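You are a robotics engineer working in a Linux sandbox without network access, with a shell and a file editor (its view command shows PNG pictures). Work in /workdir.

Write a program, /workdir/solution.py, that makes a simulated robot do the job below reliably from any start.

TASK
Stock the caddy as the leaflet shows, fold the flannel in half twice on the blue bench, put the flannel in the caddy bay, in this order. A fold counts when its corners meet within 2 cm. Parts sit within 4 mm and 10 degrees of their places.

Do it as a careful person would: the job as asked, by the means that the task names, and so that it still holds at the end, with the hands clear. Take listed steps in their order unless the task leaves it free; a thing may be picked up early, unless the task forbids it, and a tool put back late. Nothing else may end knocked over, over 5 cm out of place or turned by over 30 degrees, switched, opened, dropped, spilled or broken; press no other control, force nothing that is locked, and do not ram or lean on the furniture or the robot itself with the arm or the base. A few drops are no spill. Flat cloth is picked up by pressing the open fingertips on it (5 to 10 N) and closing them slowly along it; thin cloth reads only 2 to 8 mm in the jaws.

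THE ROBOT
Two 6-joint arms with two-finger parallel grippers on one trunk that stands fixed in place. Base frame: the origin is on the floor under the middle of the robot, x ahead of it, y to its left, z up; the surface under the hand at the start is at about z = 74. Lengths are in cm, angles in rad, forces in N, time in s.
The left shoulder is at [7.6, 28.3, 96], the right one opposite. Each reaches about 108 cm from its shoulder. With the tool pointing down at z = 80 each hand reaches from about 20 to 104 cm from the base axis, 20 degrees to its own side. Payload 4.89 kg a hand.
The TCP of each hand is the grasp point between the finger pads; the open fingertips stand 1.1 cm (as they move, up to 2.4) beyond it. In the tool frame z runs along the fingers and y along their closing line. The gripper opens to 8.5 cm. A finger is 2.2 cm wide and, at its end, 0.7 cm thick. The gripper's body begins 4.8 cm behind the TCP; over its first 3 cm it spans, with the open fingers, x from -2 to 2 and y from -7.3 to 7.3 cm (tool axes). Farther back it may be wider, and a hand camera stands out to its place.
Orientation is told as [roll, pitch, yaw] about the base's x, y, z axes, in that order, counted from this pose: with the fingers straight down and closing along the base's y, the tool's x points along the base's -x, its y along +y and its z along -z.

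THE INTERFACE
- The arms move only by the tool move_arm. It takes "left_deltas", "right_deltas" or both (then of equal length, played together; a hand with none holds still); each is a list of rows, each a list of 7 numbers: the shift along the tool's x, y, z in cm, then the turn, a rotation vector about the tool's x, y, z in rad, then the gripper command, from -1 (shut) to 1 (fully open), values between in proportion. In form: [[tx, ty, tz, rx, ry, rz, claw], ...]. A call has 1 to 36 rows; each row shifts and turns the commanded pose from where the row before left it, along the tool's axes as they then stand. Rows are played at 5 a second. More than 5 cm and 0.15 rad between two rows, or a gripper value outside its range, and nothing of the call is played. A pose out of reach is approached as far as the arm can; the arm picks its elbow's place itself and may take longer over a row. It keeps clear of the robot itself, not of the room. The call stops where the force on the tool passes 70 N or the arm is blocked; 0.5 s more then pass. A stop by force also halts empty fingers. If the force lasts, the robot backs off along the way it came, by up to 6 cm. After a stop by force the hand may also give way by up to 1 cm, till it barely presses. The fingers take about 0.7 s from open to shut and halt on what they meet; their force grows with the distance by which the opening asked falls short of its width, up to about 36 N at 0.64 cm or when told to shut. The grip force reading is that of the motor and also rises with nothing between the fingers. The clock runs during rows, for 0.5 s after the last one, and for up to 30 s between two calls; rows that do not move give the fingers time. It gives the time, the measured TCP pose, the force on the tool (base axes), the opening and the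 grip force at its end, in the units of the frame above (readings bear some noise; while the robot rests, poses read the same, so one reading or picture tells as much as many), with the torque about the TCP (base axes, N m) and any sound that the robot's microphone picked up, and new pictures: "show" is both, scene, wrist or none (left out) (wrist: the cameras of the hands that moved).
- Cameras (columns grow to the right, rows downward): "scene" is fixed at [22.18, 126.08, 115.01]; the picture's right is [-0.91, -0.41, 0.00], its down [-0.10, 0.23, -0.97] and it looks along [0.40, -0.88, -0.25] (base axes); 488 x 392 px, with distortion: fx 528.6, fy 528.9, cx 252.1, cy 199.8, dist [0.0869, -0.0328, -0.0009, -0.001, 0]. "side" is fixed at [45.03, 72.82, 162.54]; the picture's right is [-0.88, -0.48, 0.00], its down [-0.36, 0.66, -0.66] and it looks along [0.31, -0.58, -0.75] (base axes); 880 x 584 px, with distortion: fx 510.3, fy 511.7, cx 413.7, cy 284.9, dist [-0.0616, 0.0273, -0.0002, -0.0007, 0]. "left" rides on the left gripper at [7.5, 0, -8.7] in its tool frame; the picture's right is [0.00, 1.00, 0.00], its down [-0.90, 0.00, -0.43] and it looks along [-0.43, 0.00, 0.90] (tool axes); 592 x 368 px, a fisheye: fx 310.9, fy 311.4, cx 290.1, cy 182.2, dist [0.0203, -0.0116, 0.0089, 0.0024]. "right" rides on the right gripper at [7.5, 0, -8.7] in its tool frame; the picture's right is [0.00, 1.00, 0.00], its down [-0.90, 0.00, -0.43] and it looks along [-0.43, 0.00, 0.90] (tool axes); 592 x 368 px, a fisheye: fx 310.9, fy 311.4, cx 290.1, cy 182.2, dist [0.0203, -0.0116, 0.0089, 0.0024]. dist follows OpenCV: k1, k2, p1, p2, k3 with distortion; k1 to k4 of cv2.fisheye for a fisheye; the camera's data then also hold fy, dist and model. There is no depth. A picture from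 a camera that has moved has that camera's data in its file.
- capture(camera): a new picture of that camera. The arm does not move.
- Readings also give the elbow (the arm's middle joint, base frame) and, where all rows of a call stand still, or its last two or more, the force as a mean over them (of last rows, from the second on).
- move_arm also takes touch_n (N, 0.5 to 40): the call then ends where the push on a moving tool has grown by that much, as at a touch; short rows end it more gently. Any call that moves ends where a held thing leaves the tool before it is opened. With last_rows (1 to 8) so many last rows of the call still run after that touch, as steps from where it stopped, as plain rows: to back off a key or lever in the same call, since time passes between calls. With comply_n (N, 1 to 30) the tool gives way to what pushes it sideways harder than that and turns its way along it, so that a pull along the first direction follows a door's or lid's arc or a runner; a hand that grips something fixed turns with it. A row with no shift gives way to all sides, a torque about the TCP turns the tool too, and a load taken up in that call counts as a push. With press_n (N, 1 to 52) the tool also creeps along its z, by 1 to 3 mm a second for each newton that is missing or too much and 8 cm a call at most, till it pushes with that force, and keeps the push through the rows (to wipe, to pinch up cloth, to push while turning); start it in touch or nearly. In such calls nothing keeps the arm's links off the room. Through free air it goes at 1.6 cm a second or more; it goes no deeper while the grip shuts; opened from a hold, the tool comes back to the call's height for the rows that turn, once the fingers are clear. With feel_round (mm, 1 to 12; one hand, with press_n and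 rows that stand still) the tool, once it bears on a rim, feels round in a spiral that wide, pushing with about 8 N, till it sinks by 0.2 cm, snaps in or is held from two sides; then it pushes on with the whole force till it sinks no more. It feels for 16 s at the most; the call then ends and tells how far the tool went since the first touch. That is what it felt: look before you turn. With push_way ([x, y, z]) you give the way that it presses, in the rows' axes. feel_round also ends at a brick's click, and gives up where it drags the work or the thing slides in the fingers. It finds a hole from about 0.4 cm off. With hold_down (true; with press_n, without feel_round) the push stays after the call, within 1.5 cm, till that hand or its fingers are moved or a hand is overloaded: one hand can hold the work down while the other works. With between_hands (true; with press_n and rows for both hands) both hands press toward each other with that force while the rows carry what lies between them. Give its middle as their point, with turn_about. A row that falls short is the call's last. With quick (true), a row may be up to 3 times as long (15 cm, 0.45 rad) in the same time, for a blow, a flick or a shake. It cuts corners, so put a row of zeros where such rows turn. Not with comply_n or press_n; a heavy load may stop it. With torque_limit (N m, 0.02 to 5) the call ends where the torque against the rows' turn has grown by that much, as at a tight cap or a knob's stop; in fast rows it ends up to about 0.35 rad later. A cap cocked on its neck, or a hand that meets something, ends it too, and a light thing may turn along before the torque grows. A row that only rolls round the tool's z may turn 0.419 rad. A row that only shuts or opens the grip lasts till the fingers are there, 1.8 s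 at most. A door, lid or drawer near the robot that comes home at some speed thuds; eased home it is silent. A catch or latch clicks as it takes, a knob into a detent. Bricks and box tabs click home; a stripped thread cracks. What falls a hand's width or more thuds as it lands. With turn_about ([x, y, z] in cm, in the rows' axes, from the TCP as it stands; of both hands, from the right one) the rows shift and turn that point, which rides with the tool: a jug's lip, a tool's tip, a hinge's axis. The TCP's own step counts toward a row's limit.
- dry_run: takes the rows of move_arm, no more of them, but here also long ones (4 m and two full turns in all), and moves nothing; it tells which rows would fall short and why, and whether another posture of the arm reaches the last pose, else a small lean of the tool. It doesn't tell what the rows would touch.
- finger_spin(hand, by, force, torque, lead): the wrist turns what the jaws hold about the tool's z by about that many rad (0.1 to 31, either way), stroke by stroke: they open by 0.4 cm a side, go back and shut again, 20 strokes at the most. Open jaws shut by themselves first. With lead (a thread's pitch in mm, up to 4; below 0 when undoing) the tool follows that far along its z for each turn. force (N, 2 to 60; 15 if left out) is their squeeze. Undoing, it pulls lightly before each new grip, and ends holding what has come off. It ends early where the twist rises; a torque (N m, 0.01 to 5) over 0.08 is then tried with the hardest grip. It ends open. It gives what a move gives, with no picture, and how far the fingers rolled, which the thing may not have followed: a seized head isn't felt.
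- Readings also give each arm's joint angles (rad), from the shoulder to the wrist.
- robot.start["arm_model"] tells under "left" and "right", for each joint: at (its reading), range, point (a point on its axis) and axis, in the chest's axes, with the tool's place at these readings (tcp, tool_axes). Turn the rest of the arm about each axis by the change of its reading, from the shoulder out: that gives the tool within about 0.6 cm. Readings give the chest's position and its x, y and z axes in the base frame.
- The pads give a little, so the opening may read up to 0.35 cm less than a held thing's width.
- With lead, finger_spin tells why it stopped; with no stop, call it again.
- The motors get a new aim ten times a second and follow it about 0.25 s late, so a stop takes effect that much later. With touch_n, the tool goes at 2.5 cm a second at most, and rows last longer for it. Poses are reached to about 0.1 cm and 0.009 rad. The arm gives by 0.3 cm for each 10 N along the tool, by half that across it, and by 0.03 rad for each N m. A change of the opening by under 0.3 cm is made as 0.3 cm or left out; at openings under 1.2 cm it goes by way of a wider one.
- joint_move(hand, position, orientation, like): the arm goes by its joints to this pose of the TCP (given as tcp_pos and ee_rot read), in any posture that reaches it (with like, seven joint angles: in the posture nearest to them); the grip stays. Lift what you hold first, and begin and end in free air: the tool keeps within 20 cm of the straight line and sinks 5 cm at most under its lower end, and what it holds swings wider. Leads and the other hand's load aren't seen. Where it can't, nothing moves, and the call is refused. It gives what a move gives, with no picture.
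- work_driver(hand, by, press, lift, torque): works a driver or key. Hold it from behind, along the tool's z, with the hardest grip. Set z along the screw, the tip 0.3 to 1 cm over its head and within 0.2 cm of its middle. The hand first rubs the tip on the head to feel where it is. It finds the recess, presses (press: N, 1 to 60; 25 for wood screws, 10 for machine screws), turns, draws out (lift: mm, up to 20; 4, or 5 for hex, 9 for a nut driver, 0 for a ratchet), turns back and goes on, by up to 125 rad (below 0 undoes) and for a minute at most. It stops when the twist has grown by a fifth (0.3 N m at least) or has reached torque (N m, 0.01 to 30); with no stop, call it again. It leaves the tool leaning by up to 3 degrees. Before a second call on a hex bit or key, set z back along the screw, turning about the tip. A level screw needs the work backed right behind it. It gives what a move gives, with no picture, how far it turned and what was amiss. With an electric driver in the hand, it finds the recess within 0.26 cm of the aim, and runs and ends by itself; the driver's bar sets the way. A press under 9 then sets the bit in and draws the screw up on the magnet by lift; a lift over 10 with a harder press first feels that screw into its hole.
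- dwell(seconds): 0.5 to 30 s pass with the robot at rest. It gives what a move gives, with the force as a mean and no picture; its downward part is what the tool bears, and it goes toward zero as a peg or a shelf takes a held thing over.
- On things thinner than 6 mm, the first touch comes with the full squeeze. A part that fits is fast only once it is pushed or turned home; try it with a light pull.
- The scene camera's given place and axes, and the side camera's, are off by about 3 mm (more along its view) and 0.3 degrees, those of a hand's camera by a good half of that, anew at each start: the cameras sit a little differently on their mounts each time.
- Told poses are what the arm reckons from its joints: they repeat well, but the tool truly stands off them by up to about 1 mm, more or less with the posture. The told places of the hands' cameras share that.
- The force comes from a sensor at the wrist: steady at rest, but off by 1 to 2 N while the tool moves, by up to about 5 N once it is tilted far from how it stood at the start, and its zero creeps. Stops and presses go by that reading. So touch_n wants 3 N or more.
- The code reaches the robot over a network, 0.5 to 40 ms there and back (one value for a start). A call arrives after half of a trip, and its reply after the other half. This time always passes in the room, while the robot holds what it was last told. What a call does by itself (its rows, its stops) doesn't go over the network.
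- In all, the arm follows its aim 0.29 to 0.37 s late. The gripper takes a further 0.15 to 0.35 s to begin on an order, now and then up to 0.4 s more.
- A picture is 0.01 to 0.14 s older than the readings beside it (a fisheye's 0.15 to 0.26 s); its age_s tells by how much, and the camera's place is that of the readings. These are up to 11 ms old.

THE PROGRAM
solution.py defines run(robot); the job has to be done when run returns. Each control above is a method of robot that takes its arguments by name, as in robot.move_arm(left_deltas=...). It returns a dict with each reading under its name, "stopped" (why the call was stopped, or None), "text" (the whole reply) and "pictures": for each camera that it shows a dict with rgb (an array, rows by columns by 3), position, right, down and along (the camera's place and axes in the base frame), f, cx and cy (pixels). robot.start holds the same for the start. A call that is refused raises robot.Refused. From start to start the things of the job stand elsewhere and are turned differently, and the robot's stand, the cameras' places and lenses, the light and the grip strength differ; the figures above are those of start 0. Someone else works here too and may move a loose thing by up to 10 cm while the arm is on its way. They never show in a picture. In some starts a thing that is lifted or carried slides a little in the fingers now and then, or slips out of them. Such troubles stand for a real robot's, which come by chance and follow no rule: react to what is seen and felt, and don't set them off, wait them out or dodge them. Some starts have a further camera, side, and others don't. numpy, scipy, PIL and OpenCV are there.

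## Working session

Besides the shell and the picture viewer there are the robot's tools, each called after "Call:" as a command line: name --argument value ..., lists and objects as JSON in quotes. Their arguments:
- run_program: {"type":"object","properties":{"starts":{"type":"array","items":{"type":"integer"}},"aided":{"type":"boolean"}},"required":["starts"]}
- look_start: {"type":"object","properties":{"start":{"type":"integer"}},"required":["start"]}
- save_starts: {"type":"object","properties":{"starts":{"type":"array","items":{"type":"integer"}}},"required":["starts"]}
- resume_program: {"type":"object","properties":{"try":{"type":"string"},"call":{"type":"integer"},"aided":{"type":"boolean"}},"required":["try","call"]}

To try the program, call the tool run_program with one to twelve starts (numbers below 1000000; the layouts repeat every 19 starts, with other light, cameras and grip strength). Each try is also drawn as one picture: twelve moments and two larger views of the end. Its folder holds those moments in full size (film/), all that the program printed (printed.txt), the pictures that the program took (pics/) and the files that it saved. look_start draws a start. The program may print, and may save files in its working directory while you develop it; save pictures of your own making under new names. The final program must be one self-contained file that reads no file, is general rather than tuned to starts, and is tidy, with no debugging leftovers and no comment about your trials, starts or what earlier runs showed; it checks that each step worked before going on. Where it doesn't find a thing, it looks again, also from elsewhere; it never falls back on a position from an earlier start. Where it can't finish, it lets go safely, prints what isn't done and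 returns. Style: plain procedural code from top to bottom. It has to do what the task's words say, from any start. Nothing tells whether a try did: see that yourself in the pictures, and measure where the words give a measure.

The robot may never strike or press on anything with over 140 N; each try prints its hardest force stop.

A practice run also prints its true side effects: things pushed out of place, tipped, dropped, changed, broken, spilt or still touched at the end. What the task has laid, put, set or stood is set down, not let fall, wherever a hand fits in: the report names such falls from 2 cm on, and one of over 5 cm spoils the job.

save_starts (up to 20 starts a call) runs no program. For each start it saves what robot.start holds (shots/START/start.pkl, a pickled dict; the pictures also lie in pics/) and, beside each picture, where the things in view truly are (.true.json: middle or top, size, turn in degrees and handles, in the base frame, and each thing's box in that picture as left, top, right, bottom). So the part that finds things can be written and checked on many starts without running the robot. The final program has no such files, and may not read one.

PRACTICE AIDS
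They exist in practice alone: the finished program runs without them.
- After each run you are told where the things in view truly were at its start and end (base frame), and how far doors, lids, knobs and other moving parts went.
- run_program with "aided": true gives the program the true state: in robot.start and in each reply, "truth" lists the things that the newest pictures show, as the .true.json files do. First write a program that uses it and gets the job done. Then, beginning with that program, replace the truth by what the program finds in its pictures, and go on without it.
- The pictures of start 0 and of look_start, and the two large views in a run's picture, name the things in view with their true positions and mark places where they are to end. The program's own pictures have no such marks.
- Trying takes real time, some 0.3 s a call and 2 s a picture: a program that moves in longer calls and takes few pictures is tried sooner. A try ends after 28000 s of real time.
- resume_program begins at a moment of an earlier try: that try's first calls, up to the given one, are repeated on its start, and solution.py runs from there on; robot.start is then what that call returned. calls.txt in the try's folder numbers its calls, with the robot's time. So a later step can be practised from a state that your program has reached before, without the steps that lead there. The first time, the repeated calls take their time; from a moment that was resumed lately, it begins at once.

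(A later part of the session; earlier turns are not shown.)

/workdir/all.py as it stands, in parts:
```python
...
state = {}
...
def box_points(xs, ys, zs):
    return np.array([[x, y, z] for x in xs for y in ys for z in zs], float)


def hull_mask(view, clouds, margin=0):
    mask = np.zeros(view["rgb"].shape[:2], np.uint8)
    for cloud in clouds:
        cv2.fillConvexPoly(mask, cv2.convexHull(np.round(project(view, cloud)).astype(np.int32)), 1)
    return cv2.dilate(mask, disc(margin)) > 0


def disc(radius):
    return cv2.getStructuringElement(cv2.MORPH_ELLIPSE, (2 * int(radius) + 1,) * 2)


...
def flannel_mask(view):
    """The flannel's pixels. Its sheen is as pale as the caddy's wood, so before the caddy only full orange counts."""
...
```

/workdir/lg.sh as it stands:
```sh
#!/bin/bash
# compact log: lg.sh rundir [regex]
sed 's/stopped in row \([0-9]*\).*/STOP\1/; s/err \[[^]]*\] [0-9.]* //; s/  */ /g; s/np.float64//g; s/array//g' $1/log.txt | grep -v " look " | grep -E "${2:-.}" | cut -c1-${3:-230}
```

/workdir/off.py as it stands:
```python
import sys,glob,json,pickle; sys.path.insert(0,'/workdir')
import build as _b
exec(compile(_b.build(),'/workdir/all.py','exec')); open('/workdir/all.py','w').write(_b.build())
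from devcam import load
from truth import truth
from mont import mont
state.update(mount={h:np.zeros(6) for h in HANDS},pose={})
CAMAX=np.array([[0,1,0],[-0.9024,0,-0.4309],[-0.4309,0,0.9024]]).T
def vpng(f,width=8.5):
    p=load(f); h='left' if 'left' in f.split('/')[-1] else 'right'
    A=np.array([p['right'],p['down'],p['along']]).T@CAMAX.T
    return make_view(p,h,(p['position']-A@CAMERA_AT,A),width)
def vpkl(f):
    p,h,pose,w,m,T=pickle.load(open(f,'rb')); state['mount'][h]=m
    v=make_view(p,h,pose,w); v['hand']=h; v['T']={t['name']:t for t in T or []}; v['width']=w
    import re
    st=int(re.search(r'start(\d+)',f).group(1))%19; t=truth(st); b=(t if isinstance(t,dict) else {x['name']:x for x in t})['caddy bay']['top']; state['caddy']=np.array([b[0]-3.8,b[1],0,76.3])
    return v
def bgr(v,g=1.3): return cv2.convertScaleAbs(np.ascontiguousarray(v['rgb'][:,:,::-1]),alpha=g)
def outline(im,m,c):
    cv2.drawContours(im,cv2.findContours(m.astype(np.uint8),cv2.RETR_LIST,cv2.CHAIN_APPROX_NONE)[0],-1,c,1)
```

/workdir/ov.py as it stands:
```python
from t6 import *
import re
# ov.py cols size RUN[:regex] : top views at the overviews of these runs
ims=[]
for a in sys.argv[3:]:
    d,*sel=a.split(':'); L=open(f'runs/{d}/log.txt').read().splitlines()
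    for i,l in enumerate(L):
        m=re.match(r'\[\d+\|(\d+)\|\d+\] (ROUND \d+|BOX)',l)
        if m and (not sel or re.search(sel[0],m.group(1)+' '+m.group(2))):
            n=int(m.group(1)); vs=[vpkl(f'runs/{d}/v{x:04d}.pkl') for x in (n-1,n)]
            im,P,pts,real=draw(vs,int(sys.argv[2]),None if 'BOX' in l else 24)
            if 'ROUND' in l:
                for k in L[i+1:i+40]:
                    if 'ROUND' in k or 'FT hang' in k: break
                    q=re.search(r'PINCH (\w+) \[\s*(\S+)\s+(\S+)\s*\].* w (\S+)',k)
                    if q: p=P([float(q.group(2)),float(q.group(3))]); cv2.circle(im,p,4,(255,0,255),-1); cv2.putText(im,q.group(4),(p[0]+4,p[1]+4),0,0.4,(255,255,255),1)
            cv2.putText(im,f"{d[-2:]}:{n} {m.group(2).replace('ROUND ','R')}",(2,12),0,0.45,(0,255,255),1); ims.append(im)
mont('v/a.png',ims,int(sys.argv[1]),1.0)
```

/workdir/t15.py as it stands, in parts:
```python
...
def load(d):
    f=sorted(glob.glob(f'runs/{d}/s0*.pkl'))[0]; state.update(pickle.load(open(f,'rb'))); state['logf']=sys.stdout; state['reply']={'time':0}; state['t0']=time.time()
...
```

```bash
cd /workdir; for s in 20 21 26 29 30 31; do echo "== $s"; ./lg.sh runs/031_start$s "ROUND|TROUBLE|BOX" 110; done; cat t6.py | head -50
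```

```text
== 20
[43|25|88] TROUBLE the jar slipped out of the fingers
[155|98|264] TROUBLE the brush is not where it was
[373|241|628] ROUND 0 share 0.25 stale 0 None
[490|284|1092] ROUND 1 share 0.53 stale 0 ((24.8), np.True_, [(4.042516966007141), (3.9844092411138554)])
[542|309|1263] BOX [71.99 -4.43] [0.45 0.89] [14.43 33.25] [0.88 0.56 0.39 0.97] wanted 14.7 33.0
[585|338|1430] BOX [76.32 4.39] [0.4 0.91] [14.38 17.76] [0.16 1.63 0.41 1.52] wanted 16.623003038360977 14.43
== 21
[82|50|155] TROUBLE the jar slipped out of the fingers
[169|110|299] TROUBLE the brush slipped out of the fingers
[202|139|373] TROUBLE the brush is not in sight
[211|151|393] ROUND 0 share 0.26 stale 0 None
[290|177|726] ROUND 1 share 0.52 stale 0 ((17.2), False, [(3.9633808665391324)])
[336|193|896] ROUND 2 share 0.74 stale 0 ((20.6), False, [(4.070839292606739)])
[379|209|1062] ROUND 3 share 0.85 stale 0 ((19.3), np.True_, [(4.001102796065594), (3.9807574009948308)])
[429|234|1295] BOX [73.24 0.85] [0.55 0.84] [15.77 29.79] [0.78 0.86 1.32 0.17] wanted 16.5 29.4
[472|263|1482] BOX [79.04 8.81] [0.54 0.84] [16.05 17.09] [0.21 0.86 0.15 4.2 ] wanted 14.892986960664327 15.7
[472|263|1482] TROUBLE the fold is not neat
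[482|270|1501] ROUND 4 share 0.26 stale 0 None
== 26
[35|20|66] TROUBLE the jar is not where it was
[286|202|600] TROUBLE the eraser is not in sight
[295|214|622] ROUND 0 share 0.32 stale 0 None
[446|270|1244] ROUND 1 share 0.56 stale 0 ((20.7), False, [(4.0368269190338575)])
[475|279|1351] TROUBLE the hands cannot reach that far
[509|292|1479] ROUND 2 share 0.24 stale 1 None
[537|299|1551] TROUBLE the flannel slipped out of the fingers
[549|309|1577] ROUND 3 share 0.24 stale 0 None
[680|355|2122] ROUND 4 share 0.53 stale 0 ((20.7), np.True_, [(4.012532325177579), (4.044886364762895)])
[729|380|2311] BOX [76.99 -6.07] [0.69 0.73] [15.99 28.02] [0.71 0.41 0.17 0.44] wanted 16.5 29.4
[770|409|2483] BOX [83.71 0.93] [0.63 0.78] [16.39 15.89] [0.31 0.95 0.16 1.62] wanted 14.008250581668744 15.9
[770|409|2483] TROUBLE the fold is not neat
[780|416|2504] ROUND 5 share 0.26 stale 0 None
[899|459|2973] ROUND 6 share 0.58 stale 0 ((20.7), np.True_, [(4.1378825465737155), (4.017219846563373)])
[948|484|3096] BOX [81.17 5. ] [-0.21 0.98] [16.57 28.97] [0.36 0.77 0.08 0.53] wanted 16.5 29.4
[984|513|3207] BOX [83.22 -3.37] [-0.24 0.97] [17.06 13.07] [1.17 0.47 0.89 0.2 ] wanted 14.484770936270422 16
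== 29
[36|20|76] TROUBLE the jar is not where it was
[88|59|162] TROUBLE the jar slipped out of the fingers
[182|121|311] TROUBLE the brush slipped out of the fingers
[269|173|471] TROUBLE the brush slipped out of the fingers
[330|216|591] TROUBLE the eraser slipped out of the fingers
[362|245|660] TROUBLE the eraser is not in sight
[372|257|684] ROUND 0 share 0.25 stale 0 None
[393|264|732] TROUBLE the flannel slipped out of the fingers
[407|274|753] ROUND 1 share 0.25 stale 0 None
[486|300|1085] ROUND 2 share 0.56 stale 0 ((24.6), np.True_, [(4.03452497995791), (3.975339830410292)])
[538|325|1286] BOX [80.17 -2.06] [0.43 0.9 ] [14.6 32.96] [1.16 0.93 0.28 0.17] wanted 14.7 33.0
[580|354|1456] BOX [85.97 5.27] [0.43 0.91] [16.86 16.16] [0.97 2.1 1.2 2.42] wanted 16.481836626804853 14.601
== 30
[390|262|683] ROUND 0 share 0.21 stale 0 None
[454|283|896] TROUBLE the flannel slipped out of the fingers
[466|293|921] ROUND 1 share 0.39 stale 0 ((22.3), False, [(3.97042341642663)])
[510|309|1079] ROUND 2 share 0.97 stale 0 ((23.2), np.True_, [(4.0268526882152065), (3.970090221808196)])
[551|325|1223] TROUBLE the flannel's lower half does not lie flat
[576|336|1307] ROUND 3 share 0.98 stale 1 ((24.9), np.True_, [(3.2756244645391615), (3.9997156610989135)])
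[616|352|1457] TROUBLE the flannel's lower half does not lie flat
[643|363|1537] ROUND 4 share 0.98 stale 2 ((24.5), np.True_, [(4.03150841412591), (3.6801603049654683)])
[648|365|1545] TROUBLE the flannel is not where it was
[660|372|1565] ROUND 5 share 0.96 stale 3 None
[734|401|1816] ROUND 6 share 0.47 stale 0 ((20.6), np.True_, [(3.9983306908803646), (4.0221487817077)])
[786|426|2015] BOX [68.89 3.19] [0.63 0.78] [16.05 29.56] [0.23 0.34 1.26 0.45] wanted 16.5 29.4
[821|455|2142] BOX [74.92 9.43] [0.62 0.79] [16.44 14.24] [0.49 1.8 0.24 0.94] wanted 14.780955380736057 16.04
== 31
[84|48|134] TROUBLE the jar slipped out of the fingers
[131|80|204] TROUBLE the brush is not where it was
[195|121|314] TROUBLE the brush slipped out of the fingers
[296|186|489] TROUBLE the eraser slipped out of the fingers
[306|195|507] TROUBLE the eraser is not where it was
[313|202|521] TROUBLE the eraser is not where it was
[363|237|608] TROUBLE the white dauber is out of reach
[365|242|614] TROUBLE the white dauber is out of reach
[368|247|621] TROUBLE the white dauber is out of reach
[370|252|628] TROUBLE the white dauber is out of reach
[373|257|634] TROUBLE the white dauber is out of reach
[375|262|641] TROUBLE the white dauber is out of reach
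[384|274|658] ROUND 0 share 0.25 stale 0 None
[511|318|1097] ROUND 1 share 0.6 stale 0 ((24.5), False, [(3.995148680649587)])
[556|335|1244] ROUND 2 share 0.92 stale 0 ((24.2), False, [(4.0344956635705636)])
[601|351|1399] ROUND 3 share 1.03 stale 0 ((25.4), np.True_, [(3.951679483610522), (4.0551400047775)])
[637|366|1536] TROUBLE the flannel's lower half does not lie flat
[659|376|1620] ROUND 4 share 0.97 stale 1 ((25.0), np.True_, [(4.006639282069009), (3.967939628194067)])
[709|401|1820] BOX [78.22 -1.19] [-0.05 1. ] [14.38 33.01] [0.06 0.3 0.62 0.44] wanted 14.7 33.0
[713|404|1829] TROUBLE the flannel is not where it was
from off import *
import time
def draw(vs,size=380,R=None):
    pts,real=flannel_outline(vs); cs=find_corners(pts,real); v=vs[0]
    c=(pts.min(0)+pts.max(0))/2; R=R or max((pts.max(0)-pts.min(0)).max()/2+4,12); k=size/(2*R)
    g=np.stack(np.mgrid[:size,:size],-1); xy=c+R-g/k
    px=project(v,np.concatenate([xy,np.full((size,size,1),74.1)],-1)).astype(np.float32)
    im=cv2.remap(bgr(v),px[...,0],px[...,1],cv2.INTER_LINEAR)
    P=lambda p: tuple(int(x) for x in ((c+R-np.asarray(p)[:2])*k)[::-1])
    for p,r in zip(pts[::4],real[::4]): cv2.circle(im,P(p),1,(0,255,0) if r else (0,0,255),-1)
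    T=vs[-1]['T'].get('flannel') or v['T'].get('flannel')
    if T:
        for i,q in enumerate(T['own_corners']): cv2.circle(im,P(q),5,(255,255,255),1)
    for q in cs:
        for a,l in zip(q['arms'],q['lengths']): cv2.line(im,P(q['apex']),P(q['apex']+a*min(l,3)),(0,255,255),1)
        cv2.putText(im,f"{q['score']:.1f}",P(q['apex']+q['inward']*3),0,0.45,(255,255,255),1)
    return im,P,pts,real
if __name__=='__main__':
    fs=[['005_start0/v0002','005_start0/v0003','005_start0/v0005','005_start0/v0006'],['008_start0/v0017','008_start0/v0018'],['009_start0/v0019','009_start0/v0020'],['009_start0/v0035','009_start0/v0036'],['010_start0/v0013'],['010_start0/v0039'],['007_start0/v0010'],['005_start7/v0146']]
    ims=[]
    for f in fs:
        t=time.time(); ims.append(draw([vpkl('runs/'+x+'.pkl') for x in f])[0]); print(time.time()-t)
    mont('v/a.png',ims,4,0.9)
```

```bash
cd /workdir && python3 ov.py 3 480 031_start30:^309 031_start31:^351 031_start31:^376 && echo ok
```

```text
ok
```

View /workdir/v/a.png

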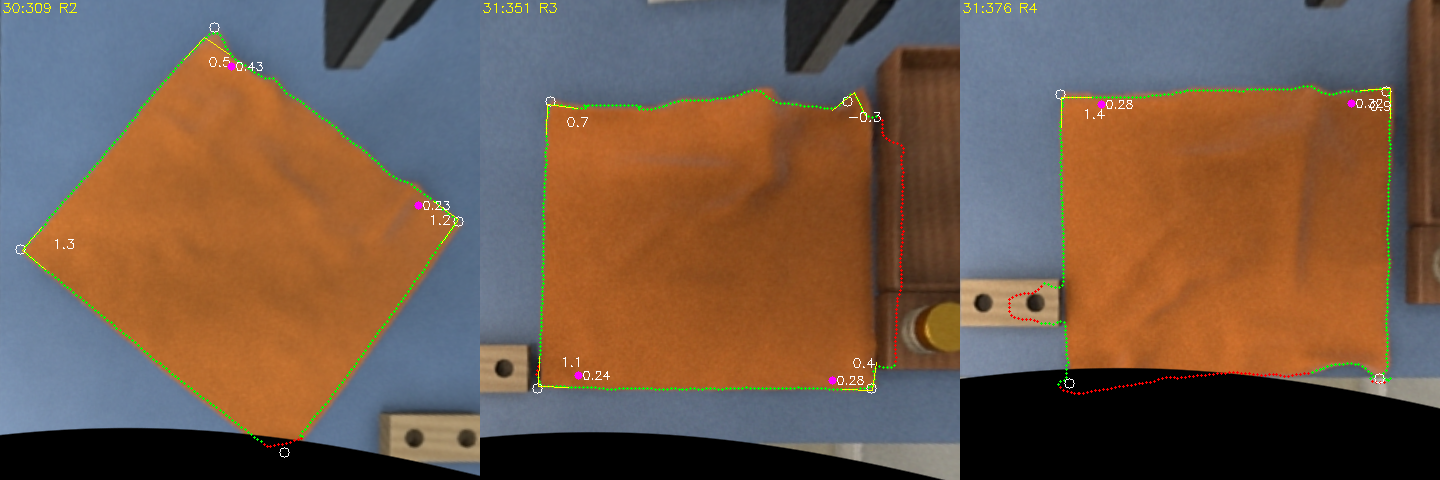

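```bash
cd /workdir && cat off.py && sed -n 18,43p src/c_parts.py && cat > t20.py <<'E'
from t6 import *
import glob
for s,n in ((31,376),(31,351),(30,309),(20,284),(26,459),(21,209),(22,None),(25,None),(28,None)):
    d=f'runs/031_start{s}'
    pk=sorted(glob.glob(d+'/s*.pkl')); p=d+f'/s{n:04d}.pkl' if n else pk[1]; n=int(p[-8:-4])
    state.update(pickle.load(open(p,'rb')))
    v=vpkl(d+f'/v{n-1:04d}.pkl'); T=state['T']
    b=[t for k,t in T.items() if 'block' in k or 'stand' in k]
    if s==31 and n==376: print(list(T.keys()))
    m=cv2.erode(flannel_mask(v).astype(np.uint8),disc(8))>0
    q=lambda m:' '.join(str(np.percentile(v[k][m],[1,50,99]).round(2)) for k in('red','blue','light'))
    print(s,n,'fl',q(m))
    sh=m&(v['red']<0.6)
    if sh.sum()>20: print('      sheen',sh.sum(),q(sh))
    for t in b:
        c=np.array(t.get('middle') or t.get('top')); bm=hull_mask(v,[box_points((c[0]-2,c[0]+2),(c[1]-4.4,c[1]+4.4),(76,))])&v['seen']
        if bm.sum()>20: print('      block',q(bm))
E
python3 t20.py
```

```text
import sys,glob,json,pickle; sys.path.insert(0,'/workdir')
import build as _b
exec(compile(_b.build(),'/workdir/all.py','exec')); open('/workdir/all.py','w').write(_b.build())
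from devcam import load
from truth import truth
from mont import mont
state.update(mount={h:np.zeros(6) for h in HANDS},pose={})
CAMAX=np.array([[0,1,0],[-0.9024,0,-0.4309],[-0.4309,0,0.9024]]).T
def vpng(f,width=8.5):
    p=load(f); h='left' if 'left' in f.split('/')[-1] else 'right'
    A=np.array([p['right'],p['down'],p['along']]).T@CAMAX.T
    return make_view(p,h,(p['position']-A@CAMERA_AT,A),width)
def vpkl(f):
    p,h,pose,w,m,T=pickle.load(open(f,'rb')); state['mount'][h]=m
    v=make_view(p,h,pose,w); v['hand']=h; v['T']={t['name']:t for t in T or []}; v['width']=w
    import re
    st=int(re.search(r'start(\d+)',f).group(1))%19; t=truth(st); b=(t if isinstance(t,dict) else {x['name']:x for x in t})['caddy bay']['top']; state['caddy']=np.array([b[0]-3.8,b[1],0,76.3])
    return v
def bgr(v,g=1.3): return cv2.convertScaleAbs(np.ascontiguousarray(v['rgb'][:,:,::-1]),alpha=g)
def outline(im,m,c):
    cv2.drawContours(im,cv2.findContours(m.astype(np.uint8),cv2.RETR_LIST,cv2.CHAIN_APPROX_NONE)[0],-1,c,1)
           "red": ((0.62, 2.0), (-0.56, -0.05), (-1.8, 0.3)), "flannel": ((0.56, 1.3), (-2.5, -0.68), (-3.0, 1.0))}
HANDLE = ("wood", rings((0.75, -2.95), (0.75, 1.45)))
HEAD = rings((1.2, 1.45), (1.2, 2.45), (0.7, 2.95))
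UPRIGHT = np.eye(3)
UPSIDE_DOWN = spin([math.pi, 0, 0])
ON_SIDE = spin([math.pi / 2, 0, 0])
ON_END = spin([0, math.pi / 2, 0])
LYING = spin([0, math.pi / 2 - 0.1, 0])

# Convex pieces about the middle of the upright part, the telling colour first, and the ways that it can rest.
PARTS = {
    "jar": ([("gold", rings((2.2, 1.2), (2.2, 2.3))), ("label", rings((2.15, -2.3), (2.15, 1.2)))],
            [UPRIGHT, ON_END, UPSIDE_DOWN]),
    "brush": ([("bristle", slab(8.2, 2.3, -0.2, 1.9, 0.1)), ("wood", slab(9.0, 2.6, -1.9, -0.2, 0.25))],
              [UPRIGHT, ON_SIDE, UPSIDE_DOWN, ON_END]),
    "eraser": ([("rubber", slab(4.8, 2.0, -1.7, 1.7, 0.05))], [UPRIGHT, ON_SIDE, ON_END]),
    "white dauber": ([("white", HEAD), HANDLE], [UPRIGHT, LYING]),
    "red dauber": ([("red", HEAD), HANDLE], [UPRIGHT, LYING])}
ROUND = ("jar", "white dauber", "red dauber")


def coloured(view, name):
    ranges = zip((view["red"], view["blue"], view["light"]), COLOURS[name])
    return np.all([(low < value) & (value < high) for value, (low, high) in ranges], 0) & view["seen"]


['cream jar', 'welt brush', 'suede eraser', 'white dauber', 'red dauber', 'flannel', 'blue bench', 'caddy bay', 'dauber block', 'shine caddy', 'leaflet', 'nail tin', 'laces', 'spool', 'dubbin tin', 'glue']
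31 376 fl [0.67 0.74 0.77] [-1.14 -1.05 -0.75] [-0.51 -0.28 -0.16]Traceback (most recent call last):
  File "/workdir/t20.py", line 16, in <module>
    c=np.array(t.get('middle') or t.get('top')); bm=hull_mask(v,[box_points((c[0]-2,c[0]+2),(c[1]-4.4,c[1]+4.4),(76,))])&v['seen']
                                                                             ~^^^
IndexError: too many indices for array: array is 0-dimensional, but 1 were indexed
```

```bash
cd /workdir && python3 - <<'E'
import pickle
s=pickle.load(open('runs/031_start31/s0376.pkl','rb'))
for k,t in s['T'].items():
    if k in('flannel','dauber block','blue bench','leaflet','nail tin','laces','spool','dubbin tin','glue','shine caddy'): print(t)
E
sed -i "s/t.get('middle') or t.get('top')/[t[k] for k in t if isinstance(t[k],list) and len(t[k])==3][0]/" t20.py; python3 t20.py
```

```text
{'name': 'flannel', 'centre': [79.2, -4.0, 74.4], 'corners': [[93.5, -20.1, 74.9], [93.2, 12.5, 74.1], [64.3, 11.6, 74.2], [64.8, -19.4, 74.2]], 'top_z': 76.5, 'own_corners': [[93.5, -20.1, 74.9], [64.8, -19.4, 74.2], [64.3, 11.6, 74.2], [93.2, 12.5, 74.1]], 'lies_open': 0.93}
{'name': 'blue bench', 'top': [99.7, 0.3, 74.0], 'size': [118.0, 68.0], 'yaw': -90.0}
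{'name': 'dauber block', 'centre': [72.2, 17.3, 75.0], 'size': [9.5, 4.5, 2.0], 'yaw': -90.0, 'tilt': 0, 'foot_top_z': [74.0, 76.0]}
{'name': 'shine caddy', 'centre': [87.4, -33.2, 75.5], 'size': [22.5, 30.5, 3.0], 'yaw': -90.0, 'tilt': 0, 'foot_top_z': [74.0, 77.0]}
{'name': 'leaflet', 'centre': [120.4, -19.1, 87.3], 'size': [42.0, 19.3, 26.5], 'yaw': -84.0, 'tilt': 0, 'foot_top_z': [74.0, 100.5]}
{'name': 'nail tin', 'centre': [87.2, 76.5, 74.8], 'size': [4.7, 4.7, 1.7], 'yaw': -90.0, 'tilt': 0, 'foot_top_z': [74.0, 75.7]}
{'name': 'laces', 'centre': [77.2, 76.5, 74.9], 'size': [6.0, 3.0, 1.8], 'yaw': -85.0, 'tilt': 0, 'foot_top_z': [74.0, 75.8]}
{'name': 'spool', 'centre': [97.7, 76.5, 75.1], 'size': [3.6, 3.6, 2.2], 'yaw': -90.0, 'tilt': 0, 'foot_top_z': [74.0, 76.2]}
{'name': 'dubbin tin', 'centre': [87.2, 86.0, 74.8], 'size': [4.7, 4.7, 1.7], 'yaw': -90.0, 'tilt': 0, 'foot_top_z': [74.0, 75.7]}
{'name': 'glue', 'centre': [77.2, 86.0, 74.9], 'size': [6.0, 3.0, 1.8], 'yaw': -85.0, 'tilt': 0, 'foot_top_z': [74.0, 75.8]}
['cream jar', 'welt brush', 'suede eraser', 'white dauber', 'red dauber', 'flannel', 'blue bench', 'caddy bay', 'dauber block', 'shine caddy', 'leaflet', 'nail tin', 'laces', 'spool', 'dubbin tin', 'glue']
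31 376 fl [0.67 0.74 0.77] [-1.14 -1.05 -0.75] [-0.51 -0.28 -0.16]
      block [0.25 0.34 0.45] [-0.7  -0.47 -0.28] [-1.45  0.18  0.31]
31 351 fl [0.58 0.75 0.77] [-1.16 -1.07 -0.55] [-0.95 -0.3  -0.13]
      sheen 371 [0.34 0.48 0.6 ] [-0.62 -0.37 -0.2 ] [-1.11 -0.88 -0.64]
      block [0.27 0.34 0.47] [-0.71 -0.47 -0.33] [-1.46  0.19  0.33]
30 309 fl [0.71 0.75 0.76] [-1.08 -1.03 -0.83] [-0.22 -0.13 -0.02]
      block [0.21 0.36 0.44] [-0.68 -0.5  -0.24] [-1.05  0.19  0.28]
20 284 fl [0.66 0.76 0.8 ] [-1.14 -1.05 -0.66] [-0.51 -0.17 -0.01]
      block [0.28 0.36 0.38] [-0.53 -0.51 -0.33] [0.16 0.29 0.33]
26 459 fl [0.69 0.76 0.79] [-1.15 -1.09 -0.74] [-0.49 -0.17  0.  ]
      block [0.31 0.35 0.36] [-0.53 -0.51 -0.42] [0.23 0.32 0.36]
21 209 fl [0.55 0.74 0.78] [-1.16 -1.03 -0.5 ] [-0.59 -0.3  -0.07]
      sheen 688 [0.5  0.56 0.6 ] [-0.61 -0.51 -0.42] [-0.47 -0.34  0.01]
      block [0.09 0.34 0.42] [-0.62 -0.47 -0.08] [-1.29  0.16  0.26]
22 282 fl [0.59 0.74 0.81] [-1.22 -1.04 -0.55] [-0.75 -0.16  0.07]
      sheen 236 [0.51 0.58 0.6 ] [-0.63 -0.53 -0.45] [-0.42  0.02  0.14]
      block [0.24 0.35 0.37] [-0.52 -0.49 -0.27] [-0.71  0.19  0.28]
25 453 fl [0.59 0.74 0.84] [-1.32 -0.97 -0.51] [-1.09 -0.33 -0.08]
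      sheen 128 [0.55 0.59 0.6 ] [-0.62 -0.54 -0.49] [-0.59 -0.24 -0.09]
28 321 fl [0.71 0.76 0.78] [-1.08 -1.02 -0.76] [-0.47 -0.12 -0.  ]
      sheen 22 [0.56 0.58 0.6 ] [-0.55 -0.51 -0.48] [-0.11 -0.04 -0.01]
```

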